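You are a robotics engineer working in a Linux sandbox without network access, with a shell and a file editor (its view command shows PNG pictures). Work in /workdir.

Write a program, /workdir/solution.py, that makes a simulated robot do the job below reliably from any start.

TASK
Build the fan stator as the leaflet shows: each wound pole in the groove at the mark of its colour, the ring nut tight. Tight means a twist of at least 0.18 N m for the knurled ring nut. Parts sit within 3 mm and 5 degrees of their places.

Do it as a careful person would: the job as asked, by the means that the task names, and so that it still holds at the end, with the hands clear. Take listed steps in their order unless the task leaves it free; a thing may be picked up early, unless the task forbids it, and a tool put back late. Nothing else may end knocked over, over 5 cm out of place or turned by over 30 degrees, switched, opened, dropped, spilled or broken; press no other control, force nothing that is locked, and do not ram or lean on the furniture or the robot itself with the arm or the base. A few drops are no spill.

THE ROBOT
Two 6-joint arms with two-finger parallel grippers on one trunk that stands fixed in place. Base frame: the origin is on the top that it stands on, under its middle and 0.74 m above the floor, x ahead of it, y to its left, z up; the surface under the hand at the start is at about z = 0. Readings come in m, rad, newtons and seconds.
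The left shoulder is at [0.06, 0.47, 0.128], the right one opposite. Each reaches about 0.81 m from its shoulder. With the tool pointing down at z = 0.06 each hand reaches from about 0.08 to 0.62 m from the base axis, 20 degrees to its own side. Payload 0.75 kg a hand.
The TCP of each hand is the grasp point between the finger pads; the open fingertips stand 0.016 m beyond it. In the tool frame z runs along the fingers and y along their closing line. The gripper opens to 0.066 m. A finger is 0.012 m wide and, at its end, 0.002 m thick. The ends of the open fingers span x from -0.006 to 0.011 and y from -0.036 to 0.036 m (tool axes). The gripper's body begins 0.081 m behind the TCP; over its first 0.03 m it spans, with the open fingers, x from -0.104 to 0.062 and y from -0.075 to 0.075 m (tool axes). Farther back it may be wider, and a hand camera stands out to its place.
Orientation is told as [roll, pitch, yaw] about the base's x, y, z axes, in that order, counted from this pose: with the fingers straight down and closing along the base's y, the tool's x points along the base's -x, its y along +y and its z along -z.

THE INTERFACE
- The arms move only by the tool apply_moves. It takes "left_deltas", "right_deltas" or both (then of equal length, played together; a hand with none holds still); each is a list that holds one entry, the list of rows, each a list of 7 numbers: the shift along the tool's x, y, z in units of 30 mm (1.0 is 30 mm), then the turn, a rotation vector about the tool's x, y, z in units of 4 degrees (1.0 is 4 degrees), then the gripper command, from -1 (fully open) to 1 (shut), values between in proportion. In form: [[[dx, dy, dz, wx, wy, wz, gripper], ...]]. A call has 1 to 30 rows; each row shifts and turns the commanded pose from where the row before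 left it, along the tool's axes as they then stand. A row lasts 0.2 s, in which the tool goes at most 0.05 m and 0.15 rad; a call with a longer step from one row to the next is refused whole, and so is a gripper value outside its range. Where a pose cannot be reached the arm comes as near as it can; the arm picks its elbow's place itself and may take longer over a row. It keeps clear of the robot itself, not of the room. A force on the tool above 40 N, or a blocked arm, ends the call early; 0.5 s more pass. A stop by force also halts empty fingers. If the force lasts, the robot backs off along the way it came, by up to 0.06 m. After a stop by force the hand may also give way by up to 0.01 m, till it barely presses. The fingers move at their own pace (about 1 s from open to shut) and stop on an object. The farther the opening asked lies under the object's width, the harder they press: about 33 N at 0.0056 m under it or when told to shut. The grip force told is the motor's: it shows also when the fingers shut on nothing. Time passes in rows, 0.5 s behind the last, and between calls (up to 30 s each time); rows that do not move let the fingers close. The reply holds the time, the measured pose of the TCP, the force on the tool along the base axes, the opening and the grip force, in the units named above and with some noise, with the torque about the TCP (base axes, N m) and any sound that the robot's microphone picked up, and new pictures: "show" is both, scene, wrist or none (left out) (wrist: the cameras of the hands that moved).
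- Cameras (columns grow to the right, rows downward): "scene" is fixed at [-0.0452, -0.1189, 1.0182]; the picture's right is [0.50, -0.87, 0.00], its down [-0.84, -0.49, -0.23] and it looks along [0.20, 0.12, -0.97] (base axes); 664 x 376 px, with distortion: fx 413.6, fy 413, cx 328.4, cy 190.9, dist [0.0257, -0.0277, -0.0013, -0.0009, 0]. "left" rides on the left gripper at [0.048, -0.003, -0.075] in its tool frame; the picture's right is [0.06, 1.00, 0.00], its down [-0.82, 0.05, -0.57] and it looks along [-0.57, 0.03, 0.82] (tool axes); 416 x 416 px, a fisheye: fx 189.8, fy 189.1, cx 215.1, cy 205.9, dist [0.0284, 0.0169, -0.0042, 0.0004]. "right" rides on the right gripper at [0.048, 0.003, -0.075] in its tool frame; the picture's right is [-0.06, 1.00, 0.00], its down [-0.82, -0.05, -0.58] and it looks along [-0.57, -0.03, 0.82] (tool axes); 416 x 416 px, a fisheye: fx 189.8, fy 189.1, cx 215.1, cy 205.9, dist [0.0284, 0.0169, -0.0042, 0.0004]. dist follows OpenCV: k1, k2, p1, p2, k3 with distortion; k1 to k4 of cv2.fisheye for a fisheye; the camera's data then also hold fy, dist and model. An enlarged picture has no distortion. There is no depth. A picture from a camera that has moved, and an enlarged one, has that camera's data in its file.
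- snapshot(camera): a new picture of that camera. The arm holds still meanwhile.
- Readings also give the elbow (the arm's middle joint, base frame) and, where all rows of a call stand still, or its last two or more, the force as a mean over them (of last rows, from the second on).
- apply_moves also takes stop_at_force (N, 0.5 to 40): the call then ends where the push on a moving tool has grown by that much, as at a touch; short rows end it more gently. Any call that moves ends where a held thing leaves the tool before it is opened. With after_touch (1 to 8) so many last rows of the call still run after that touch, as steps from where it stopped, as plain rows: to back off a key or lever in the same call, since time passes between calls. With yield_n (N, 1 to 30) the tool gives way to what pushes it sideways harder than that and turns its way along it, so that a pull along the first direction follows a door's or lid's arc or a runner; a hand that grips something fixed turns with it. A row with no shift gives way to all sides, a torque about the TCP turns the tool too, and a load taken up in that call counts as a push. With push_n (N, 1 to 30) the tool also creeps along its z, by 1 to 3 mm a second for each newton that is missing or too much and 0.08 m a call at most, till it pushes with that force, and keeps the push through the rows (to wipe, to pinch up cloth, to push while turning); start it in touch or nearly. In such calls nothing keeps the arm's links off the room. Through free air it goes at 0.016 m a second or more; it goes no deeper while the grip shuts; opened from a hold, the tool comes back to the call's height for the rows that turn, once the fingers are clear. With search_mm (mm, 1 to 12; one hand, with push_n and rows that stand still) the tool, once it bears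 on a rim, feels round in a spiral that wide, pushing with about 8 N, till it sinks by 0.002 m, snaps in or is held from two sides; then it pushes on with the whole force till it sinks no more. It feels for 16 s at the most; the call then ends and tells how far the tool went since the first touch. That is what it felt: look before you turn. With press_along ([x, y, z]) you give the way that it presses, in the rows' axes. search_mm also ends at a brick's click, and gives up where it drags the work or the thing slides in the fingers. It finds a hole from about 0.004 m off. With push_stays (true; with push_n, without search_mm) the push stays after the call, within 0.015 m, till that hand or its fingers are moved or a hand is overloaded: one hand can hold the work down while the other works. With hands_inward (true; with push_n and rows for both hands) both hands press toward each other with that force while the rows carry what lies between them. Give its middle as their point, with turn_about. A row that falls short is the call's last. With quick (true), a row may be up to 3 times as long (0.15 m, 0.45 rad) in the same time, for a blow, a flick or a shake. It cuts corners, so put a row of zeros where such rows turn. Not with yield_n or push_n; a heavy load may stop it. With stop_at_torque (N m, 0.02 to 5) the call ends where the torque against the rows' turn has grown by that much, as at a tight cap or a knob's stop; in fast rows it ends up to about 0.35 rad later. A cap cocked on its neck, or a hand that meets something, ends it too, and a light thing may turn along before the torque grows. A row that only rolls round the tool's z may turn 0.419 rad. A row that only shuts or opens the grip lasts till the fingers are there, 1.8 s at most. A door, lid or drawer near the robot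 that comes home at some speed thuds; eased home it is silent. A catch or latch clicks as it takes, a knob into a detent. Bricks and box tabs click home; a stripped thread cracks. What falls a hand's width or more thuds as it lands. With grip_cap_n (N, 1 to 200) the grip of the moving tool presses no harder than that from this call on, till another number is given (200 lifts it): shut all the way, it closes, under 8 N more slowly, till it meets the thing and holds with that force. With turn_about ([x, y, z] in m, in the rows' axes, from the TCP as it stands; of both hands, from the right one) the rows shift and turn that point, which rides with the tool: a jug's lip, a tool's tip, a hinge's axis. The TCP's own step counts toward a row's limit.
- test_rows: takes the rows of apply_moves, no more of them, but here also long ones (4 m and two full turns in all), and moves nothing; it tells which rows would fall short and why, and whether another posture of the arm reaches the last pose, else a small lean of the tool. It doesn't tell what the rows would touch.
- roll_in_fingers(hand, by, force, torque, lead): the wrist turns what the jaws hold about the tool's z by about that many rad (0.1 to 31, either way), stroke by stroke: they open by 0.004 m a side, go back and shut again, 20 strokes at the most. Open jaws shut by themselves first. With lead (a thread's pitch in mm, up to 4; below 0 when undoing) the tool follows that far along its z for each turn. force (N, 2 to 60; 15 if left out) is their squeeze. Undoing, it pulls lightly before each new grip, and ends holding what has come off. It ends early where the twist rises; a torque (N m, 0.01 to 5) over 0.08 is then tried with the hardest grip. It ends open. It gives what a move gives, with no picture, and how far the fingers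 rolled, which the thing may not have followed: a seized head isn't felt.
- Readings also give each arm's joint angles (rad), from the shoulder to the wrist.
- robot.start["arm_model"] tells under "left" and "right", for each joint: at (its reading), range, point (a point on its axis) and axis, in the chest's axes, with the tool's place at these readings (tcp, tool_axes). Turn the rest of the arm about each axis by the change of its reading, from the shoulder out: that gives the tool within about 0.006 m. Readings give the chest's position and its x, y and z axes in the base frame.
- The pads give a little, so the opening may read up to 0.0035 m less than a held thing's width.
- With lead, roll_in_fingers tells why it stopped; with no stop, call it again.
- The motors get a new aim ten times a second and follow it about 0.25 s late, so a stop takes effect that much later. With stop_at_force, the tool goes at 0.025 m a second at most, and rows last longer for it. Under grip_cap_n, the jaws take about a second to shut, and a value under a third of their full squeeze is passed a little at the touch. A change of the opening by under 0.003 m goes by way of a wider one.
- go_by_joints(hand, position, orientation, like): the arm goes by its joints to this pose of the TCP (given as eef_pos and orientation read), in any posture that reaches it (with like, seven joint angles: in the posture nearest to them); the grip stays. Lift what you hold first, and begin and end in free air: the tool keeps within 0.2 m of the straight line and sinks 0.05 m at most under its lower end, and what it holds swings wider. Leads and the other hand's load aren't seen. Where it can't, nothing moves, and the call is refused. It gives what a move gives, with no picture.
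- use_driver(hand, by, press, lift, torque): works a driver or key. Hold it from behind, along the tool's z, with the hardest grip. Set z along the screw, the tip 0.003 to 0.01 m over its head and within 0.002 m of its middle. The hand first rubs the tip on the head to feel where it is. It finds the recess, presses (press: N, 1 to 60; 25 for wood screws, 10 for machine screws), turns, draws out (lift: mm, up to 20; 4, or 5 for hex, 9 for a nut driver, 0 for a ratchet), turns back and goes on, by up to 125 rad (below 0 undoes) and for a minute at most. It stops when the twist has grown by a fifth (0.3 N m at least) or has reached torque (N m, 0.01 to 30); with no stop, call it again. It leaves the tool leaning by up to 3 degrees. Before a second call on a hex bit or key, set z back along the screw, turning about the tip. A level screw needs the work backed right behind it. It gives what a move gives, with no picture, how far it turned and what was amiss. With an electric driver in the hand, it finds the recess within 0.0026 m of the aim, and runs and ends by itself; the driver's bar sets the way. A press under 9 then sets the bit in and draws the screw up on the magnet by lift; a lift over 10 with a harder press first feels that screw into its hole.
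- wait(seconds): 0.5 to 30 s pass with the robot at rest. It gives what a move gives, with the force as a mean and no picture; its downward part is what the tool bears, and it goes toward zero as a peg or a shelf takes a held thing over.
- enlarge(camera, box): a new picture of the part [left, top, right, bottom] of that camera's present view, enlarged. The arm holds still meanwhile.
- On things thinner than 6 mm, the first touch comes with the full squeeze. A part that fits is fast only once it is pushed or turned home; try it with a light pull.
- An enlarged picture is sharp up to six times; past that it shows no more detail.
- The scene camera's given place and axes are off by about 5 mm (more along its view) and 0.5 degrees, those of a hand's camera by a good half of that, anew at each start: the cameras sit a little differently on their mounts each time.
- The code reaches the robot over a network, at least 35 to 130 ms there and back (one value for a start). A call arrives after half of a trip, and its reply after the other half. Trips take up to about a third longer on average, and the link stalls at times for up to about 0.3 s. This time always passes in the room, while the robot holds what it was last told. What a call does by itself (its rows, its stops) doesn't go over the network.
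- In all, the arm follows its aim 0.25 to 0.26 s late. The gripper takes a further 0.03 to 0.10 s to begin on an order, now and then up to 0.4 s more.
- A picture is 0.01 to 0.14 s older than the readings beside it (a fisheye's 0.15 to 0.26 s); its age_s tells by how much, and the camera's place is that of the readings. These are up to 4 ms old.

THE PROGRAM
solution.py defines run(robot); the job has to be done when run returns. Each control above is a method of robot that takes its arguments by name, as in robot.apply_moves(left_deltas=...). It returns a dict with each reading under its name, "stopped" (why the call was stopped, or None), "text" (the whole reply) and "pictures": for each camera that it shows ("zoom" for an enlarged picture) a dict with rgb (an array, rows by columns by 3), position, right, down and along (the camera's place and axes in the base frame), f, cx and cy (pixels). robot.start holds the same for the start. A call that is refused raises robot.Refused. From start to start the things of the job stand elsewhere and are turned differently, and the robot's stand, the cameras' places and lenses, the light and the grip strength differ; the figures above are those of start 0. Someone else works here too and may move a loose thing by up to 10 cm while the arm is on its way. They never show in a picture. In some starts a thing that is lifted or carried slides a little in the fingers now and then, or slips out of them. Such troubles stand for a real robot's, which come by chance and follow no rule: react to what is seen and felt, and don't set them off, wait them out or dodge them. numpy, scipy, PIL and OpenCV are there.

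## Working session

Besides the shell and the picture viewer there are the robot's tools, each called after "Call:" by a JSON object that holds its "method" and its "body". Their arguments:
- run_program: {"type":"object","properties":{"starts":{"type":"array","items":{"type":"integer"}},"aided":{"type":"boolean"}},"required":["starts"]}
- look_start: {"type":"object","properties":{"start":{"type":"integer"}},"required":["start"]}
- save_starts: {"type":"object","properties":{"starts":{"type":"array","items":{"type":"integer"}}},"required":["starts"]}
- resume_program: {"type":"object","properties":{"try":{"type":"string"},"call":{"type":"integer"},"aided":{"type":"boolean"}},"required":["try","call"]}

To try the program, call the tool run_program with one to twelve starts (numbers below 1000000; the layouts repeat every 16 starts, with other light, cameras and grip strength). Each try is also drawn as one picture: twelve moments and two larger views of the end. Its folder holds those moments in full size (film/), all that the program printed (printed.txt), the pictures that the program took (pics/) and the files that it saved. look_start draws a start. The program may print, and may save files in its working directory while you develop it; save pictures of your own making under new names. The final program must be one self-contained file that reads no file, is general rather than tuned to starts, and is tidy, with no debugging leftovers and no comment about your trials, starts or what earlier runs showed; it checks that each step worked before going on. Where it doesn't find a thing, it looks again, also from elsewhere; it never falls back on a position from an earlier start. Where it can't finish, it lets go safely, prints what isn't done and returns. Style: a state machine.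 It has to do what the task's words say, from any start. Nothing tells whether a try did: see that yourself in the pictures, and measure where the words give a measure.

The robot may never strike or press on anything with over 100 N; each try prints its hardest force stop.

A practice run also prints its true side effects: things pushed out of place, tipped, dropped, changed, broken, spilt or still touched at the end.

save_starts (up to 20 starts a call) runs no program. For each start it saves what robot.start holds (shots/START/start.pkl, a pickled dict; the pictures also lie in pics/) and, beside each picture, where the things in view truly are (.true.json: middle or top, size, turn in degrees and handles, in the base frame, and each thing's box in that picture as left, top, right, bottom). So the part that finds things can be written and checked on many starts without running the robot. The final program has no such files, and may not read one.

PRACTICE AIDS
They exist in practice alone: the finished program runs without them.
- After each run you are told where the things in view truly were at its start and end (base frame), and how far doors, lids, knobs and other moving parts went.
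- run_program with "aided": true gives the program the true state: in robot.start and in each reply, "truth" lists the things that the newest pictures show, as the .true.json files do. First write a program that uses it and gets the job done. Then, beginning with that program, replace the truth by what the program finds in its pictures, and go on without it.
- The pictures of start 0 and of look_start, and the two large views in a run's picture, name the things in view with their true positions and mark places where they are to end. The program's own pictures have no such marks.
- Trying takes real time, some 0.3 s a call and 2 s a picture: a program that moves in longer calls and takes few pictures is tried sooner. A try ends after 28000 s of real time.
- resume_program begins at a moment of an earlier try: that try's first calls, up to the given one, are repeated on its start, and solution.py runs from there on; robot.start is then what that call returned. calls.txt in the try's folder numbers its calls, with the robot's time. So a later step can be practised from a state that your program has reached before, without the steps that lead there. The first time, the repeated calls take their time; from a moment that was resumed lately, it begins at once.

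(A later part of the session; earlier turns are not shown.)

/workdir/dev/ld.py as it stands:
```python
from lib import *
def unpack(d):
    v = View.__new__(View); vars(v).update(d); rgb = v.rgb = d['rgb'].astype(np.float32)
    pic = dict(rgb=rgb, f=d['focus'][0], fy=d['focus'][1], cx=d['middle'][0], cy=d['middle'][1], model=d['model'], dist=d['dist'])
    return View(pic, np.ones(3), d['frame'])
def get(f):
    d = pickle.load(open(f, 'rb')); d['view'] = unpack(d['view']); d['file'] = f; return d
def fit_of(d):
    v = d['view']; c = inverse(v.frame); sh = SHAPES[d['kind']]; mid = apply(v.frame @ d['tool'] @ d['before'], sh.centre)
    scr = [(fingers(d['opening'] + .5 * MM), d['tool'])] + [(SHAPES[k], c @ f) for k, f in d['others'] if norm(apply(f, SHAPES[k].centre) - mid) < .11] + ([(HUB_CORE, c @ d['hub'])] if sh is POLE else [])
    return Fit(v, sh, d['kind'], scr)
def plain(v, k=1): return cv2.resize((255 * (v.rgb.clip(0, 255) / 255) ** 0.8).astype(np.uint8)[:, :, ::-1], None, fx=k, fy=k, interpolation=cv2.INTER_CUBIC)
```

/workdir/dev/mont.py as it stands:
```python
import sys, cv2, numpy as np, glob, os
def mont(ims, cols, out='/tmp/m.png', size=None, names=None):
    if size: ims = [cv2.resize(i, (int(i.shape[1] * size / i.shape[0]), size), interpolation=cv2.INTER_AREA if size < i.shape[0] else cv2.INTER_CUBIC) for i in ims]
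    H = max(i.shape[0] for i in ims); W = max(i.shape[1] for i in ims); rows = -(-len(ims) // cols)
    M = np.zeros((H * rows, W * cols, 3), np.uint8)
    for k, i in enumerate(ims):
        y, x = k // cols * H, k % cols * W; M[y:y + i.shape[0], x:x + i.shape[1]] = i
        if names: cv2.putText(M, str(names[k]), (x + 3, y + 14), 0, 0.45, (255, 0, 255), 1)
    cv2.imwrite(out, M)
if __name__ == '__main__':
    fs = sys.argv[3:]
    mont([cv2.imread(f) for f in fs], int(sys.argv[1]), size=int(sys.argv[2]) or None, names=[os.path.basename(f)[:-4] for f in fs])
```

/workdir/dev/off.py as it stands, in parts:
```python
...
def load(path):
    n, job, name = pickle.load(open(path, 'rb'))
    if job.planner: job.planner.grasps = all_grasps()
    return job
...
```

```bash
cd /workdir && sed -n 1,300p src/m_job.py
```

```text
# ---------------------------------------------------------------- the job

# Places that the survey looks at, from the middle of the bench and mirrored for the right side.
SURVEY_PLACES = [(0.10, 0.25), (-0.13, 0.20), (0.0, 0.40), (-0.1, 0.0), (0.22, 0.35), (-0.25, 0.3), (0.05, 0.1)]
# The last joint's angle at the start of a stroke on the nut, and the stroke's length (rad).
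STROKE_START, STROKE = -2.7, 5.4
# The twist (N m) that the nut is to get beyond the wrist's own friction; 0.18 counts as tight.
TIGHT = 0.28
MOST_TRIES = 16


class Job:
    """A state machine: each state is a method that returns the next state, or None at the end."""

    def __init__(self, robot):
        self.robot, self.scene = robot, Eye(robot, "scene")
        self.arms = [Arm(robot, side) for side in ("left", "right")]
        self.bench = Bench(self.arms, shift(0.25 * X))
        self.lookout, self.planner = Lookout(self.bench), None
        self.chance = np.random.default_rng(0)
        self.busy = list(self.arms)
        self.move, self.resume = None, self.find_hub
        self.tries = self.fittings = self.strokes = self.slides = self.searches = 0
        self.tight = self.hub_lost = False

    def step(self, state):
        try:
            return state()
        except (Halted, self.robot.Refused) as trouble:
            print("An arm was held up:", trouble)
            self.tries += 1
            return self.recover if self.tries < MOST_TRIES else self.give_up("the arms are held up again and again")

    # ------------------------------------------------------------ moves

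    def reach(self, arm, frames, costs=0.0):
        """Takes the arm to the nearest of these tool frames that it can get to; returns whether there was one."""
        joints = arm.solve(np.array(frames))
        costs = np.where(arm.allows(joints), costs + np.abs(joints - arm.joints) @ (1, 1, 1, 0.4, 0.4, 0.25), np.inf)
        order = np.argsort(costs)[:min(80, np.isfinite(costs).sum())]
        if len(order):
            order = order[self.bench.clearance(arm, joints[order], WIDEST, arm.load, floor=0.05) > 0.01]
        return any(self.travel(arm, joints[index]) for index in order[:3])

    def travel(self, arm, joints):
        way = arm.allows(joints, -0.06) and self.bench.route(arm, joints)
        if way:
            arm.follow(way)
        return bool(way)

    def park(self, arm):
        places = [tool_down(yaw * DEG, (0.34, arm.outward * y, 0.19)) for y in (0.42, 0.36) for yaw in range(-180, 180, 45)]
        parked = self.reach(arm, places, np.repeat([0, 1], 8))
        if parked and arm in self.busy:
            self.busy.remove(arm)
        return parked

    def take_turn(self, arm):
        """Clears the middle of the bench for this arm."""
        for other in self.busy[:]:
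            if other is not arm and other in self.arms:
                self.park(other)
        if arm and arm not in self.busy:
            self.busy.append(arm)

    def overlook(self, arm, point, distance, whim=0.0):
        """Aims the hand's camera at the point from above; the whim makes it pick another side each time."""
        leans = np.array([(0, 20), (0, 5), (0, 35), (0, -10), (20, 20), (-20, 20)])
        frames = arm.sightlines(point, distance, leans)
        self.take_turn(arm)
        arm.opening_asked = WIDEST
        slant = np.tile(norm(leans - leans[0]) / 30, len(frames) // len(leans))
        return self.reach(arm, frames, slant + whim * self.chance.random(len(frames)))

    def nearest_arm(self, point):
        return min(self.arms, key=lambda arm: norm(arm.shoulder - point))

    def withdraw(self, arm, opening):
        """Opens the fingers, draws them back from the part and raises the hand."""
        arm.let_go(opening)
        for frame in stages(arm.tool)[1:3]:
            arm.glide(frame, 0.008, free=False)

    def sight_load(self, doubt=0.2 * MM, guided=None):
        """Measures how the part sits in the hand; returns whether it is there and held as it was taken."""
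        arm = self.move.arm
        return self.move.grasp.width - arm.opening < 6 * MM and self.lookout.track_load(arm, doubt, guided)

    # ------------------------------------------------------------ getting to know the place

    def find_hub(self):
        right = self.arms[1]
        for arm in self.arms:
            arm.synchronise()
        found = self.lookout.search_hub(self.scene)
        for attempt in range(4):
            if not found:
                self.bench.middle[1] = -0.1
                self.overlook(right, self.bench.hub[:3, 3] - 0.05 * Y * attempt, 0.33, attempt)
                found = self.lookout.search_hub(right) or self.lookout.search_hub(self.scene)
        if not found:
            return self.give_up("the hub stand was not found")
        self.bench.centre_on_hub()
        self.resume = self.clear_arms
        return self.clear_arms

    def clear_arms(self):
        for arm in self.arms[::-1] + self.arms[1:]:
            if arm in self.busy:
                self.park(arm)
        for arm in self.busy:
            print(f"The {arm.name} arm has no room to unfold and stays where it is.")
        self.arms = [arm for arm in self.arms if arm not in self.busy]
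        self.resume = self.calibrate
        return self.calibrate if self.arms else self.give_up("no arm can move")

    def calibrate(self):
        calibration = Calibration(self.bench.arms, self.bench.hub)
        for arm in self.arms:
            self.take_turn(arm)
            leans = np.array(list(itertools.product((-20, 0, 20), (-5, 15, 35))))
            visited, count, tips_found = [], 0, False
            while count < 6 and len(visited) < 12:
                frames = arm.sightlines(apply(self.bench.hub, DISC_TOP * Z), 0.24 if count else 0.27, leans)
                apart = [norm((arm.solve(frames) - joints) * (2, 2, 2, 1, 1, 0.5)) for joints in visited]
                if not self.reach(arm, frames, -6 * np.min(apart, 0) if visited else 0):
                    break
                visited.append(arm.joints)
                seen = self.lookout.sight_hub(arm)
                if seen is not None:
                    calibration.add(arm, seen)
                    self.bench.hub = calibration.hub
                    count += 1
                if count >= 4:
                    self.bench.paint(arm.snapshot())
                    tips_found = arm.find_fingertips() if count == 6 or not tips_found else True
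            if count < 3:
                return self.give_up(f"the {arm.name} camera could not be calibrated")
        self.bench.centre_on_hub()
        self.bench.outline_leaflet()
        self.planner, self.resume = Planner(self.bench, self.arms), self.survey
        return self.survey

    def survey(self):
        for number, (x, y) in enumerate(SURVEY_PLACES):
            for side in (-1, 1) if number % 2 == 0 else (1, -1):
                point = self.bench.middle + (x, side * y, 0)
                arm = self.nearest_arm(point)
                wanted = self.lookout.missing() or (number < 2 and not self.searches)
                if wanted and self.overlook(arm, point, 0.3, self.searches):
                    self.lookout.look(arm)
        self.bench.outline_leaflet()
        self.bench.outline_flats()
        self.searches += 1
        self.resume = self.choose
        return self.choose

    def refind_hub(self):
        """Looks from several sides for a hub stand that is no longer where it was."""
        self.tries += 1
        for whim in range(4):
            if whim == 1:
                self.take_turn(None)
                self.lookout.search_hub(self.scene)
            arm = self.nearest_arm(self.bench.hub[:3, 3])
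            if self.overlook(arm, self.bench.hub[:3, 3], 0.28, whim) and (self.lookout.spot_hub(arm) or
                                                                         self.lookout.search_hub(arm) and self.lookout.spot_hub(arm)):
                self.hub_lost = False
                self.lookout.look(arm)
                return self.choose
        return self.give_up("the hub stand is no longer to be found")

    # ------------------------------------------------------------ fetching a part

    def choose(self):
        if self.hub_lost:
            return self.refind_hub
        parts = self.bench.parts
        seated = collections.Counter(part.kind for part in parts if part.seat is not None)
        kind = next((kind for kind in LEAFLET_STEPS if seated[kind] < LEAFLET_STEPS.count(kind)), None)
        if kind is None:
            return self.inspect if self.tight else self.visit_nut
        self.tries += 1
        loose = [part for part in parts if part.kind == kind and part.seat is None]
        if self.tries > MOST_TRIES:
            return self.give_up(f"a {NAMES[kind]} could not be " + ("brought to the hub" if loose else "found"))
        if not loose:
            self.tries += 3
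            return self.survey
        self.move, self.fittings = self.planner.next_move(loose), 0
        if self.move:
            return self.approach
        self.tries += 3
        for part in loose:
            arm = self.nearest_arm(part.middle)
            if self.overlook(arm, part.middle, 0.2, 1.5):
                self.lookout.check_on(arm, part)
        loose = [part for part in loose if part in parts]
        self.move = loose and (self.planner.next_move(loose) or self.planner.clearing_move(loose))
        return self.approach if self.move else self.choose

    def approach(self):
        _, arm, part, grasp, _, _ = self.move
        self.take_turn(arm)
        arm.opening_asked = grasp.opening
        planned = part.frame @ grasp.frame
        if not self.travel(arm, arm.solve(stages(planned)[2])):
            self.planner.failed.append((arm, planned))
            return self.choose
        self.lookout.check_on(arm, part)
        if part not in self.bench.parts:
            return self.choose
        if part.shape is not POLE:
            part.frame = spun_like(part.frame, planned @ inverse(grasp.frame))
        moved = difference(part.frame @ grasp.frame, planned)
        unchanged = norm(moved[:3]) < 18 * MM and norm(moved[3:]) < 12 * DEG
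        return self.grasp if unchanged and self.planner.allows(arm, part, part.frame, grasp) else self.choose

    def grasp(self):
        _, arm, part, grasp, _, _ = self.move
        arm.glide(stages(part.frame @ grasp.frame)[1])
        planned = part.frame @ grasp.frame
        if not self.lookout.track(arm, part) or norm(difference(part.frame @ grasp.frame, planned)[:3]) > 9 * MM:
            arm.glide(shift(HOVER * Z) @ arm.tool)
            return self.choose
        arm.close_in(part.frame @ grasp.frame)
        arm.grip(0, grip_cap_n=200)
        if not -4.5 * MM < arm.opening - grasp.width < 3 * MM:
            self.planner.failed.append((arm, planned))
            self.withdraw(arm, grasp.opening)
            return self.choose
        arm.take(part, centred(inverse(arm.tool) @ part.frame, grasp))
        arm.glide(shift(LIFT * Z) @ arm.tool, 0.008)
        if not self.sight_load(1.5 * MM):
            self.planner.failed.append((arm, planned))
            return self.put_aside
        return self.carry if self.move.stand is None else self.set_down

    def lose(self):
        """Looks for a part that has slipped out of the fingers."""
        _, arm, part, grasp, _, _ = self.move
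        print(f"The {part.name} has slipped out of the fingers.")
        self.bench.parts.remove(part)
        arm.let_go(grasp.opening)
        arm.rise_to(0.11)
        arm.grip(WIDEST)
        if self.move.seat is not None and self.misfit(part, self.move.seat)[0] < 15 * MM:
            self.bench.parts.append(part)
            return self.check_seat
        self.lookout.look(arm)
        for point in (part.middle, self.bench.middle):
            if self.lookout.missing() and self.overlook(arm, point * (1, 1, 0), 0.26):
                self.lookout.look(arm)
        return self.choose

    def put_aside(self):
        """Lifts a part that can't go where it was meant to, and finds a stand for it."""
        arm, part = self.move.arm, self.move.part
        if arm.opening < 1 * MM:
            return self.lose
        self.tries += 1
        arm.rise_to(arm.tool[2, 3] + SHAFT_TOP + 5 * MM - apply(part.frame, part.shape.corners)[:, 2].min())
        self.sight_load()
        stand = self.planner.any_stand(arm, part, self.move.grasp._replace(frame=inverse(part.hold)))
        if stand is None or self.tries > MOST_TRIES:
            return self.give_up(f"the {part.name} could not be put down")
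        self.move = self.move._replace(stand=stand, seat=None)
        return self.set_down

    def set_down(self):
        _, arm, part, grasp, stand, _ = self.move
        if not self.travel(arm, arm.solve(shift(LIFT * Z) @ stand @ inverse(part.hold))):
            self.planner.failed.append((arm, stand @ inverse(part.hold)))
            return self.put_aside
        if not self.sight_load() and arm.opening < 1 * MM:
            return self.lose
        self.lookout.look(arm, 0.25)
        if self.bench.gap(apply(stand, part.shape.corners), part).min() < 4 * MM:
            return self.put_aside
        arm.glide(shift(8 * MM * Z) @ stand @ inverse(part.hold))
        arm.press(3)
        self.withdraw(arm, min(grasp.opening, grasp.width + 12 * MM))
        self.lookout.check_on(arm, part)
        return self.choose

    # ------------------------------------------------------------ fitting a part to the hub

    def aim(self, height):
        """The tool's frame that puts the held part this far above its seat."""
        part = self.move.part
        play = 0.5 * MM * X * (part.shape is POLE)
        return self.bench.hub @ self.move.seat @ shift(play + height * Z) @ inverse(part.hold)

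    def misfit(self, part, seat):
        """How far a part's inner end lies beside its seat, how far above it, and by what angle it is off."""
        frame = inverse(self.bench.hub @ seat) @ part.frame
        if part.shape is not POLE:
            return norm(frame[:2, 3]), frame[2, 3], np.arccos(min(frame[2, 2], 1))
        off = apply(frame, DOVETAIL) - DOVETAIL
        return norm(off[:2] - (0.4 * MM, 0)), off[2], norm(turn_vector(frame[:3, :3]))
```

```bash
cd /workdir && sed -n 300,560p src/m_job.py; cat dev/drive.py dev/stub.py dev/t_ex.py dev/v_ex.py
```

```text
        return norm(off[:2] - (0.4 * MM, 0)), off[2], norm(turn_vector(frame[:3, :3]))

    def measure(self):
        """Measures hub and held part from one place; returns whether both are as the move needs them."""
        _, arm, part, _, _, seat = self.move
        self.hub_lost = not self.lookout.track_hub(arm) and not self.lookout.spot_hub(arm)
        height = self.misfit(part, seat)[1]
        guided = self.bench.hub @ seat @ shift(height * Z) if height < FIRST_TOUCH[part.shape] - 5 * MM else None
        return not self.hub_lost and self.sight_load(guided=guided)

    def carry(self):
        arm, part = self.move.arm, self.move.part
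        height = LET_GO[part.shape] + LIFT
        if part.shape is NUT:
            ahead = arm.solve(self.aim(height))[5] * arm.signs[5] - STROKE_START
            self.move = self.move._replace(seat=self.move.seat @ pose(turn(Z * np.nan_to_num(ahead))))
        return self.align if self.travel(arm, arm.solve(self.aim(height))) and self.measure() else self.put_aside

    def align(self):
        """Brings the part over its seat, till the pictures show it there."""
        arm, part = self.move.arm, self.move.part
        self.fittings += 1
        height = FIRST_TOUCH[part.shape] + 12 * MM
        if self.fittings > 4 or not arm.allows(arm.solve(np.array([self.aim(height), self.aim(0)])), -0.06).all():
            return self.put_aside
        if norm((self.aim(height) - arm.tool)[:2, 3]) > 6 * MM:
            arm.rise_to(self.aim(LET_GO[part.shape] + LIFT)[2, 3])
            arm.glide(self.aim(LET_GO[part.shape] + LIFT))
        arm.glide(self.aim(height), 0.008)
        for _ in range(4):
            if not self.measure():
                return self.put_aside
            beside, _, angle = self.misfit(part, self.move.seat)
            if beside < 1.2 * MM and angle < 2 * DEG:
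                break
            arm.land(self.aim(height), 0.8 * MM)
        return self.lower

    def lower(self):
        """Lets the part down till it bears, feels for the opening if need be, and measures how deep it went."""
        arm, part = self.move.arm, self.move.part
        touch, deep = FIRST_TOUCH[part.shape], LET_GO[part.shape] + 2.5 * MM
        arm.glide(self.aim(touch + 2.5 * MM), 0.004)
        arm.press(3.5, rows=14 if part.shape is POLE else 6)
        for pushes_left in range(3, -1, -1):
            if not self.measure():
                return self.put_aside
            beside, height, angle = self.misfit(part, self.move.seat)
            if part.shape is NUT and height < 6 * MM:
                return self.lift_off
            if height < deep and beside < 1.8 * MM and angle < (3 if part.shape is NUT else 7) * DEG:
                return self.start_nut if part.shape is NUT else self.release
            if part.shape is NUT or beside > 3.5 * MM or angle > 7 * DEG or not pushes_left:
                break
            if height > touch - 3.5 * MM:
                if pushes_left < 3:
                    break
                arm.press(4, rows=3, search_mm=3)
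            elif part.shape is RING:
                arm.glide(shift((LET_GO[RING] - height) * Z) @ arm.tool, 0.004, free=False)
            else:
                arm.press(8 - pushes_left, rows=12)
        arm.rise_to(arm.tool[2, 3] + touch + 12 * MM - height)
        return self.align

    def release(self):
        self.withdraw(self.move.arm, min(self.move.grasp.width + 10 * MM, WIDEST))
        return self.check_seat

    def check_seat(self):
        """Looks, from several sides if need be, whether the part that was let go is on its seat."""
        _, arm, part, _, _, seat = self.move
        height = self.seat_height(arm, part, seat)
        if height is not None and (height < 3.5 * MM or part.shape is NUT):
            part.seat = seat @ shift(height * Z * (part.shape is NUT))
            part.frame = self.bench.hub @ part.seat
            self.tries *= part.shape is NUT
        else:
            part.seat = None
            self.lookout.check_on(arm, part)
        return self.choose

    def seat_height(self, arm, part, seat):
        for whim in range(3):
            if whim and not self.overlook(arm, apply(self.bench.hub @ seat, part.shape.centre), 0.16, whim):
                continue
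            if self.lookout.track_hub(arm) or self.lookout.spot_hub(arm):
                height = self.lookout.height_over(arm, part, seat)
                if height is not None:
                    return height
        return None

    # ------------------------------------------------------------ screwing the nut down

    @property
    def nut(self):
        return next(part for part in self.bench.parts if part.kind == BRASS)

    def lift_off(self):
        """Takes back a nut that slides over the thread; if it does so twice, it is upside down."""
        arm, nut = self.move.arm, self.move.part
        arm.rise_to(self.aim(FIRST_TOUCH[NUT] + 12 * MM)[2, 3])
        self.slides += 1
        if self.slides % 2:
            return self.align
        print("The ring nut is upside down.")
        arm.take(nut, nut.hold @ turned_over(NUT))
        nut.frame = arm.tool @ nut.hold
        return self.put_aside

    def start_nut(self):
        """Turns the nut onto the thread before it is let go for the first time."""
        arm, nut = self.move.arm, self.move.part
        arm.grip(0, grip_cap_n=12)
        arm.roll(STROKE_START + STROKE - arm.joints[5] * arm.signs[5], 0.3, push_n=3)
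        arm.let_go(40 * MM)
        nut.seat, self.strokes = inverse(self.bench.hub) @ nut.frame, 0
        return self.screw

    def visit_nut(self):
        """Comes back to a nut that is on the shaft but not yet tight."""
        arm = self.move.arm
        self.tries += 1
        if self.tries > MOST_TRIES:
            return self.give_up("the ring nut could not be screwed down")
        self.take_turn(arm)
        arm.opening_asked = 40 * MM
        if not self.travel(arm, arm.solve(shift(HOVER * Z) @ self.over_nut())):
            raise Halted("there is no way to the nut")
        if self.lookout.track_hub(arm):
            self.lookout.height_over(arm, self.nut, self.move.seat)
        arm.glide(self.over_nut(), 0.008, free=False)
        return self.screw

    def over_nut(self):
        """The tool's frame at the start of a stroke: the last joint's axis is the nut's, the fingertips clear the ring."""
        arm, foot = self.move.arm, self.nut.frame[:3, 3]
        height = max(foot[2] + 2.5 * MM, apply(self.bench.hub, NUT_SEAT * Z)[2] + 3.5 * MM) - foot[2]
        upright = pose(self.bench.hub[:3, :3], foot) @ tool_down(0, height * Z)
        offset = shift(arm.tips * (1, 1, 0))
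        ahead = arm.solve(upright @ offset)[5] * arm.signs[5] - STROKE_START
        return upright @ pose(turn(-Z * ahead)) @ offset

    def screw(self):
        """One stroke: back with open fingers, a look at the nut, and forward under a light grip."""
        arm, nut = self.move.arm, self.nut
        self.strokes += 1
        arm.let_go(40 * MM)
        arm.roll(STROKE_START - arm.joints[5] * arm.signs[5], 0.41)
        height = self.lookout.height_over(arm, nut, self.move.seat) if self.lookout.track_hub(arm) else None
        if height is None:
            return self.release
        if self.strokes > 5 + (FIRST_TOUCH[NUT] - height) / (0.8 * MM):
            print("The ring nut does not go down.")
            nut.seat = None
            self.withdraw(arm, 40 * MM)
            return self.choose
        nut.seat = inverse(self.bench.hub) @ nut.frame
        arm.close_in(self.over_nut())
        arm.grip(0, grip_cap_n=10)
        if abs(arm.opening - 27 * MM) > 3 * MM:
            return self.release
        if height > 10 * MM:
            arm.roll(STROKE, 0.3, push_n=3)
            return self.screw
        if height > 4 * MM:
            return self.tighten if arm.roll(STROKE, 0.19, stop_at_torque=0.12) else self.screw
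        return self.tighten if arm.roll(STROKE - 1, 0.1, stop_at_torque=0.12) else self.screw

    def tighten(self):
        """Grips hard and turns in small steps till the wrist feels the twist."""
        arm = self.move.arm
        arm.grip(0, grip_cap_n=200)
        twist = 0.0
        for _ in range(30):
            if arm.joints[5] * arm.signs[5] > STROKE_START + STROKE + 0.2 or arm.opening < 24 * MM:
                break
            arm.roll(0.02 if twist > 0.1 else 0.05, 0.05)
            twist = arm.torque[2] - 0.06
            if twist > TIGHT:
                self.tight = True
                arm.synchronise()
                self.withdraw(arm, 42 * MM)
                self.nut.seat = shift(NUT_SEAT * Z)
                return self.inspect
        arm.synchronise()
        return self.screw

    # ------------------------------------------------------------ ends

    def inspect(self):
        """Looks the finished stator over and clears the hands away."""
        arm = self.move.arm
        faults = self.bench.parts[:]
        for whim in range(3):
            if faults and self.overlook(arm, apply(self.bench.hub, HUB_TOP * Z), 0.17, whim) and self.lookout.track_hub(arm):
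                faults = [part for part in faults if not self.sits(arm, part)]
        self.park(arm)
        for part in faults:
            print(f"Not done: a {part.name} does not show on its seat.")
        if not faults:
            print("The stator is built and the ring nut is tight.")
        return None

    def sits(self, arm, part):
        height = self.lookout.height_over(arm, part, part.seat)
        part.frame = self.bench.hub @ part.seat
        return height is not None and height < 3 * MM

    def recover(self):
        """Gets the hands back into free air after a stop."""
        for arm in self.busy:
            if arm.load:
                return self.put_aside
            if arm in self.arms and arm.tool[2, 3] < 0.1:
                if arm.opening_asked < arm.opening:
                    arm.let_go(min(arm.opening + 10 * MM, WIDEST))
                arm.rise_to(0.1)
        return self.resume

    def give_up(self, reason):
        """Lets go of what is held, clears the hands away and tells what is left to do."""
        for arm in self.arms:
            with contextlib.suppress(Halted, self.robot.Refused):
                if arm.load:
                    points = apply(arm.load.hold, arm.load.shape.corners)
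                    for _ in range(4):
                        room = self.bench.clearance(arm, arm.joints[None], arm.opening, arm.load, points)[0]
                        arm.glide(shift(-max(room, 0) * Z) @ arm.tool, 0.008, free=False)
                    arm.press(3, rows=14)
                if arm.tool[2, 3] < 0.1 or arm.load:
                    arm.let_go(min(arm.opening + 12 * MM, WIDEST))
                    arm.rise_to(arm.tool[2, 3] + 0.06)
                self.park(arm)
        left = collections.Counter(NAMES[kind] for kind in LEAFLET_STEPS)
        left.subtract(part.name for part in self.bench.parts if part.seat is not None)
        print(f"Not done, because {reason}. Still to fit:", ", ".join(left.elements()) or "nothing", "- the nut is not tight.")
        return None


def run(robot):
    job = Job(robot)
    state = job.find_hub
    while state:
        state = job.step(state)
"""dev only: runs the Job with logging and checkpoints"""
import lib, traceback, builtins, functools
from lib import *
from harness import *
R = None
class V(str):
    __repr__ = str.__str__
def r1(v, k=1e3, n=1): return V('[' + ' '.join('%.*f' % (n, x) for x in np.ravel(v) * k) + ']')
def wrap(cls, name, after):
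    f = getattr(cls, name)
    @functools.wraps(f)
    def g(*a, **k):
        t = time.process_time(); out = f(*a, **k)
        try: after(out, time.process_time() - t, *a, **k)
        except Exception: R.p('logerr', traceback.format_exc())
        return out
    setattr(cls, name, g)
LAST = {}; DATA = False; LIMIT = 900
def near_truth(p, kind):
    key = {RED: 'red w', YELLOW: 'yellow w', BLUE: 'blue w', COPPER: 'conn', BRASS: 'nut'}[kind]
    T = [t for t in getattr(R, 'last_truth', []) if key in t['name']]
    if not T: return ''
    t = min(T, key=lambda t: norm(p - t['centre'])); return 'true-err %s tilt %s' % (r1(p - t['centre'], 1e3, 0), t['tilt'])
def pack(v): return {k: (x.astype(np.float16) if k == 'rgb' else x) for k, x in vars(v).items() if k not in ('chroma', 'light', 'tint')}
def pic(name, im): cv2.imwrite('z%03d_%s.jpg' % (R.n, name), im, [1, 90])
def hooks():
    wrap(Fit, 'refine', lambda o, t, s, *a, **k: (LAST.update(fit=s, frame=o), LAST.setdefault('qs', []).append(s.quality)))
    wrap(Eye, 'close_up', lambda o, t, *a, **k: LAST.update(view=o))
    wrap(PoleFinder, 'find', lambda o, t, *a, **k: LAST.update(score=o[1], found=o[0]))
    fr = lib.find_round
    def find_round(*a, **k):
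        o = fr(*a, **k); LAST.update(score=o[1], found=o[0]); return o
    lib.find_round = find_round
    def ex(o, t, s, eye, kind, point, known=None):
        v = LAST['view']
        if v is None: return R.p('  examine no view', NAMES[kind], r1(point, 1e3, 0))
        f = LAST['found']; c = point if f is None else apply(f, SHAPES[kind].centre)
        R.p('  examine', eye.name, NAMES[kind], 'OK' if o is not None else 'no', '%.2f' % LAST['score'], r1(c, 1e3, 0), '' if f is None else ('up', r1(f[2, :3], 1, 2), 'low', r1(apply(f, SHAPES[kind].corners)[:, 2].min())), near_truth(c, kind), 'cpu %.1f' % t)
        if DATA: pickle.dump(({k: (x.astype(np.float16) if k == 'rgb' else x) for k, x in vars(v).items() if k not in ('chroma', 'light', 'tint')}, kind, point, R.last_truth), open('ex%03d.pkl' % R.n, 'wb'))
        if f is not None: pic('ex', overlay(Fit(v, SHAPES[kind], kind), inverse(v.frame) @ f, 1))
    wrap(Lookout, 'examine', ex)
    def tr(o, t, s, eye, part):
        F = LAST['fit']; R.p('  track', NAMES[part.kind], o, '%.2f' % F.quality, r1(part.middle), 'up', r1(part.frame[2, :3], 1, 2), near_truth(part.middle, part.kind)); pic('tr', overlay(F, LAST['frame'], 1))
    wrap(Lookout, 'track', tr)
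    def ho(o, t, s, eye, part, seat):
        F = LAST['fit']; R.p('  height', NAMES[part.kind], o and round(o * 1e3, 1), '%.2f' % F.quality, near_truth(part.middle, part.kind)); pic('ho', overlay(F, LAST['frame'], 1))
        if DATA and LAST['view']: pickle.dump(dict(view=pack(LAST['view']), kind=part.kind, seat=seat, tool=inverse(eye.camera) @ eye.tool, opening=eye.opening, hub=s.bench.hub, others=[(p.kind, p.frame) for p in s.bench.parts if p is not part], truth=getattr(R, 'last_truth', None), state=LAST['state']), open('ho%04d.pkl' % R.n, 'wb'))
    wrap(Lookout, 'height_over', ho)
    tl = Lookout.track_load
    def track_load(s, arm, doubt, guided=None):
        part = arm.load; before = part.hold.copy(); LAST['qs'] = []; t = time.process_time(); o = tl(s, arm, doubt, guided); F = LAST['fit']; h = inverse(part.hold); t = time.process_time() - t
        R.p('  load', NAMES[part.kind], o, r1(LAST['qs'], 1, 2), r1(part.middle), 'up', r1(part.frame[2, :3], 1, 2), near_truth(part.middle, part.kind), 'hold', r1(h[:3, 3]), r1(h[:3, 2], 1, 2), 'cpu %.1f' % t if t > 1 else '')
        pic('ld', overlay(F, inverse(arm.camera) @ part.frame, 1))
        if DATA: pickle.dump(dict(view=pack(F.view), kind=part.kind, before=before, after=part.hold, tool=inverse(arm.camera) @ arm.tool, opening=arm.opening, hub=s.bench.hub, others=[(p.kind, p.frame) for p in s.bench.parts if p is not part], truth=getattr(R, 'last_truth', None), state=LAST['state'], doubt=doubt), open('ld%04d.pkl' % R.n, 'wb'))
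        return o
    Lookout.track_load = track_load
    def th(o, t, s, eye):
        F = LAST['fit']; R.p('  track hub', o, '%.2f' % F.quality, r1(s.bench.hub[:3, 3])); pic('hub', overlay(F, LAST['frame'], 1, col=(255, 0, 255)))
    wrap(Lookout, 'track_hub', th)
    wrap(Lookout, 'sight_hub', lambda o, t, s, eye: R.p('  sight hub', eye.name, o is not None and r1((eye.camera @ o)[:3, 3]), '%.2f' % LAST['fit'].quality if 'fit' in LAST else ''))
    wrap(Arm, 'find_fingertips', lambda o, t, s: R.p('  tips', s.name, o, r1(s.tips), '%.2f' % LAST['fit'].quality))
    def nm(o, t, s, parts):
        R.p('  PLAN', o and ('%.1f' % o.cost, o.arm.name, o.part.name, r1(o.part.middle, 1e3, 0), 'up', r1(o.part.frame[2, :3], 1, 1), 'z', r1(o.grasp.frame[:3, 2], 1, 1), 'y', r1(o.grasp.frame[:3, 1], 1, 0), r1(o.grasp.frame[:3, 3], 1e3, 0), 'op %.0f' % (o.grasp.opening * 1e3), 'seat' if o.stand is None else ('stand', r1(apply(o.stand, o.part.shape.centre), 1e3, 0), r1(o.stand[2, :3], 1, 1))), 'cpu %.1f' % t)
    wrap(Planner, 'next_move', nm); wrap(Planner, 'clearing_move', nm)
    wrap(Job, 'misfit', lambda o, t, s, part, seat: R.p('  MISFIT %.1f %.1f %.1f' % (o[0] * 1e3, o[1] * 1e3, o[2] / DEG), r1(apply(inverse(s.bench.hub @ seat) @ part.frame, DOVETAIL * (part.shape is POLE))[:2] - DOVETAIL[:2] * (part.shape is POLE)), r1(turn_vector((inverse(s.bench.hub @ seat) @ part.frame)[:3, :3]), 1 / DEG)))
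    wrap(Arm, 'close_in', lambda o, t, s, goal: R.p('  close_in err', r1((inverse(goal) @ s.tool)[:3, 3]), r1(turn_vector((inverse(goal) @ s.tool)[:3, :3]), 1 / DEG)))
    wrap(Bench, 'outline_flats', lambda o, t, s: R.p('  fixtures', [(r1(f[:2, 3], 1e3, 0), round(np.arctan2(f[1, 0], f[0, 0]) / DEG)) for f in [s.leaflet, s.hub @ s.plate] + s.boards], 'cpu %.1f' % t))
    wrap(Bench, 'route', lambda o, t, s, arm, goal, margin=0: (o is None or len(o) > 1 or t > .5) and R.p('  route', arm.name, o and len(o), 'cpu %.1f' % t))
    def fo(o, t, s, path, stride=.045, free=True):
        R.motion.append(('follow', s.name, s.joints, s.reading - s.command, s.joints - np.array(path)[-1], s.bias.copy(), stride, free))
    wrap(Arm, 'follow', fo)
    def la(o, t, s, goal, tolerance=0):
        e = s.tool[:3, 3] - goal[:3, 3]
        if norm(e) > .002: R.p('  land err', r1(e), 'bias', r1(s.bias, 1e3, 0))
    wrap(Arm, 'land', la)
    def pl(o, t, s, rows, **k):
        txt = R.log[-1][2]['text']; x = [l for l in txt.split('\n') if not l.startswith(('t:', 'left_', 'right_', 'chest', 'left joints', 'right joints'))]
        if x or k: R.p('  play', s.name, {a: b for a, b in k.items() if a != 'press_along'}, x, 'tool', r1(s.tool[:3, 3]), 'op', s.opening, 'T', s.torque[2])
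    wrap(Arm, 'play', pl)
def dump(job, state, name):
    eyes = job.bench.arms + [job.scene]; poles = job.lookout.poles
    for e in eyes + [job]: e.robot = None
    job.lookout.poles = None
    pickle.dump((R.n, job, state and state.__name__), open(name, 'wb'))
    for e in eyes + [job]: e.robot = R
    job.lookout.poles = poles
def run(robot, resume=None, stop=None):
    global R
    R = Logged(robot); R.motion = []; hooks(); lib.print = lambda *a: (R.p('PRINT', *a), builtins.print(*a))
    try:
        if resume:
            R.base, job, name = pickle.load(open(resume, 'rb')); job.lookout.poles = PoleFinder(); job.planner.grasps = all_grasps(); state = getattr(job, name) if name else job.choose
            for e in job.bench.arms + [job.scene, job]: e.robot = R
        else:
            job = Job(R); state = job.find_hub
        while state:
            LAST['state'] = state.__name__; R.p('STATE', state.__name__, 'real %.0f' % (time.time() - R.t0))
            if state.__name__ in ('choose', 'screw'): dump(job, state, 'ck%04d.pkl' % R.n)
            if stop and stop(job, state): break
            state = job.step(state) if hasattr(job, 'step') else state()
            if R.n - R.base > LIMIT: R.p('LIMIT'); break
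        dump(job, state, 'end.pkl'); R.p('END real %.0f' % (time.time() - R.t0))
    except Exception:
        R.p(traceback.format_exc()); raise
    finally:
        pickle.dump(R.motion, open('motion.pkl', 'wb'))
import sys; sys.path.insert(0, '/workdir/dev')
import drive
drive.DATA = True
def run(robot): drive.run(robot)
from ld import *
from t_load import KEY
PF = PoleFinder(); rows = []
for f in sorted(glob.glob('/workdir/runs/%s/ex*.pkl' % sys.argv[1])):
    v, kind, point, tr = pickle.load(open(f, 'rb'))
    if (kind in MARKS) != (sys.argv[2] == 'pole'): continue
    v = unpack(v); t = time.process_time(); fr, sc = PF.find(v, kind, point) if kind in MARKS else find_round(v, SHAPES[kind], point); t = time.process_time() - t
    T = [x for x in tr if KEY[kind] in x['name']]; T = min(T, key=lambda x: norm(point - x['centre'])) if T else None
    real = T is not None and norm(point - T['centre']) < .03
    if fr is None: print(f[18:], 'none', real); continue
    e = (apply(fr, SHAPES[kind].centre) - T['centre']) * 1e3 if T else np.zeros(3); tilt = np.degrees(np.arccos(fr[2, 2])); dt = tilt - T['tilt'] if T else 0
    good = real and norm(e) < 10 and abs(dt) < 6; rows.append((real, good, sc, t)); thr = .8 if kind in MARKS else .32
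    if good != (sc > thr) or (real and not good) or sys.argv[2] == 'all': print(f[18:], NAMES[kind], 'real', real, 'score %.2f' % sc, e.round(), 'tilt %.0f' % tilt, T and T['tilt'], 'dist %.2f' % norm(point - v.frame[:3, 3]))
r = np.array(rows); print(len(r), 'good', np.percentile(r[r[:, 1] > 0, 2], [0, 5, 50]), 'bad', np.sort(r[r[:, 1] == 0, 2])[-6:], 'cpu', r[:, 3].mean())
from ld import *
PF = PoleFinder(); ims = []
for f in sys.argv[1:]:
    v, kind, point, tr = pickle.load(open('/workdir/runs/%s.pkl' % f, 'rb'))[:4]; v = unpack(v); fr, sc = PF.find(v, kind, point) if kind in MARKS else find_round(v, SHAPES[kind], point)
    im = overlay(Fit(v, SHAPES[kind], kind), inverse(v.frame) @ fr, 1); cv2.putText(im, '%s %.2f' % (f[-12:], sc), (4, 14), 0, .5, (255, 0, 255)); ims.append(im)
mont(ims, 4, size=416)
```

```bash
cd /workdir/dev && python t_ex.py '027_start*' round 2>&1 | tail -40; cat lib.py ld.py; ls ../runs | tail -20
```

```text
start1/ex120.pkl ring nut real True score 0.11 [ 3.  0. -5.] tilt 2 0 dist 0.20
start1/ex130.pkl ring nut real True score 0.25 [ 2. -0. -4.] tilt 2 0 dist 0.20
start1/ex604.pkl ring nut real True score 0.42 [ 3. -2.  8.] tilt 31 0 dist 0.16
start1/ex608.pkl ring nut real True score 0.37 [-1.  0. 10.] tilt 26 0 dist 0.16
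start11/ex064.pkl connection ring real False score 0.38 [-81. 264.  -4.] tilt 84 0 dist 0.33
start5/ex424.pkl connection ring real True score 0.08 [-1. -0. 10.] tilt 2 16 dist 0.19
start5/ex431.pkl connection ring real True score 0.27 [-1.  1.  0.] tilt 7 16 dist 0.16
start5/ex444.pkl connection ring real True score 0.20 [ 1. -0.  1.] tilt 1 14 dist 0.20
start6/ex519.pkl ring nut real True score 0.57 [ 4.  0. -1.] tilt 1 180 dist 0.24
start6/ex521.pkl ring nut real True score 0.58 [ 4. -3. -4.] tilt 1 180 dist 0.16
start6/ex568.pkl ring nut real True score 0.40 [6. 2. 3.] tilt 7 180 dist 0.15
start6/ex573.pkl ring nut real True score 0.51 [3. 0. 0.] tilt 23 180 dist 0.15
start6/ex619.pkl ring nut real True score 0.39 [7. 1. 9.] tilt 26 180 dist 0.16
start6/ex623.pkl ring nut real True score 0.36 [ 6.  2. -0.] tilt 2 180 dist 0.16
start6/ex661.pkl ring nut real True score 0.44 [ 5.  6. -3.] tilt 34 180 dist 0.16
start6/ex665.pkl ring nut real True score 0.41 [ 6.  4. -4.] tilt 2 180 dist 0.16
start6/ex697.pkl ring nut real True score 0.44 [5. 4. 5.] tilt 35 180 dist 0.17
start6/ex702.pkl ring nut real True score 0.36 [-1.  6.  4.] tilt 32 180 dist 0.16
start6/ex709.pkl ring nut real True score 0.53 [ 4.  2. -2.] tilt 3 180 dist 0.16
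start6/ex739.pkl ring nut real True score 0.05 [ 38. -15.  -3.] tilt 33 180 dist 0.16
71 good [0.11 0.32 0.55] bad [0.44 0.44 0.51 0.53 0.57 0.58] cpu 0.9104788565070422
import glob, pickle, sys, os, time
for _f in sorted(glob.glob('/workdir/src/[a-y]_*.py')):
    exec(compile(open(_f).read(), _f, 'exec'))
sys.path.insert(0, '/workdir/dev')
from mont import mont
np.set_printoptions(suppress=True, linewidth=200, precision=2)
def overlay(fit, frame, k=1.5, im=None, col=(255, 255, 0), crop=False):
    if im is None: im = cv2.resize((255 * (fit.view.rgb.clip(0, 255) / 255) ** 0.8).astype(np.uint8)[:, :, ::-1], None, fx=k, fy=k, interpolation=cv2.INTER_CUBIC)
    U = fit.edges(frame)[1]
    for u in U:
        x, y = np.round((u + .5) * k - .5).astype(int); im[y:y + 1, x:x + 1] = col
    if crop and len(U):
        c = ((U.min(0) + U.max(0)) / 2 * k); r = (U.max(0) - U.min(0)).max() * k / 2 + 12
        im = cv2.getRectSubPix(im, (int(2 * r), int(2 * r)), tuple(np.round(c) + .5 * (1 - int(2 * r) % 2)))
    return im
from lib import *
def unpack(d):
    v = View.__new__(View); vars(v).update(d); rgb = v.rgb = d['rgb'].astype(np.float32)
    pic = dict(rgb=rgb, f=d['focus'][0], fy=d['focus'][1], cx=d['middle'][0], cy=d['middle'][1], model=d['model'], dist=d['dist'])
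    return View(pic, np.ones(3), d['frame'])
def get(f):
    d = pickle.load(open(f, 'rb')); d['view'] = unpack(d['view']); d['file'] = f; return d
def fit_of(d):
    v = d['view']; c = inverse(v.frame); sh = SHAPES[d['kind']]; mid = apply(v.frame @ d['tool'] @ d['before'], sh.centre)
    scr = [(fingers(d['opening'] + .5 * MM), d['tool'])] + [(SHAPES[k], c @ f) for k, f in d['others'] if norm(apply(f, SHAPES[k].centre) - mid) < .11] + ([(HUB_CORE, c @ d['hub'])] if sh is POLE else [])
    return Fit(v, sh, d['kind'], scr)
def plain(v, k=1): return cv2.resize((255 * (v.rgb.clip(0, 255) / 255) ** 0.8).astype(np.uint8)[:, :, ::-1], None, fx=k, fy=k, interpolation=cv2.INTER_CUBIC)
022_start6
023_start0
024_start0
025_start0
025_start1
025_start2
025_start3
025_start4
025_start5
025_start6
025_start7
026_start5
026_start6
027_start1
027_start11
027_start12
027_start5
027_start6
027_start8
028_start1
```

```bash
cd /workdir/dev && python - <<'E'
from ld import *
ims=[]
for f in sorted(glob.glob('/workdir/runs/02[678]*/ex*.pkl')):
    v,kind,point,tr=pickle.load(open(f,'rb'))[:4]
    if kind==COPPER:
        im=plain(unpack(v)); cv2.putText(im,f[14:-4],(4,24),0,.7,(255,0,255),2); ims.append(im)
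print(len(ims)); mont(ims,7,size=220)
E
```

```text
58
```

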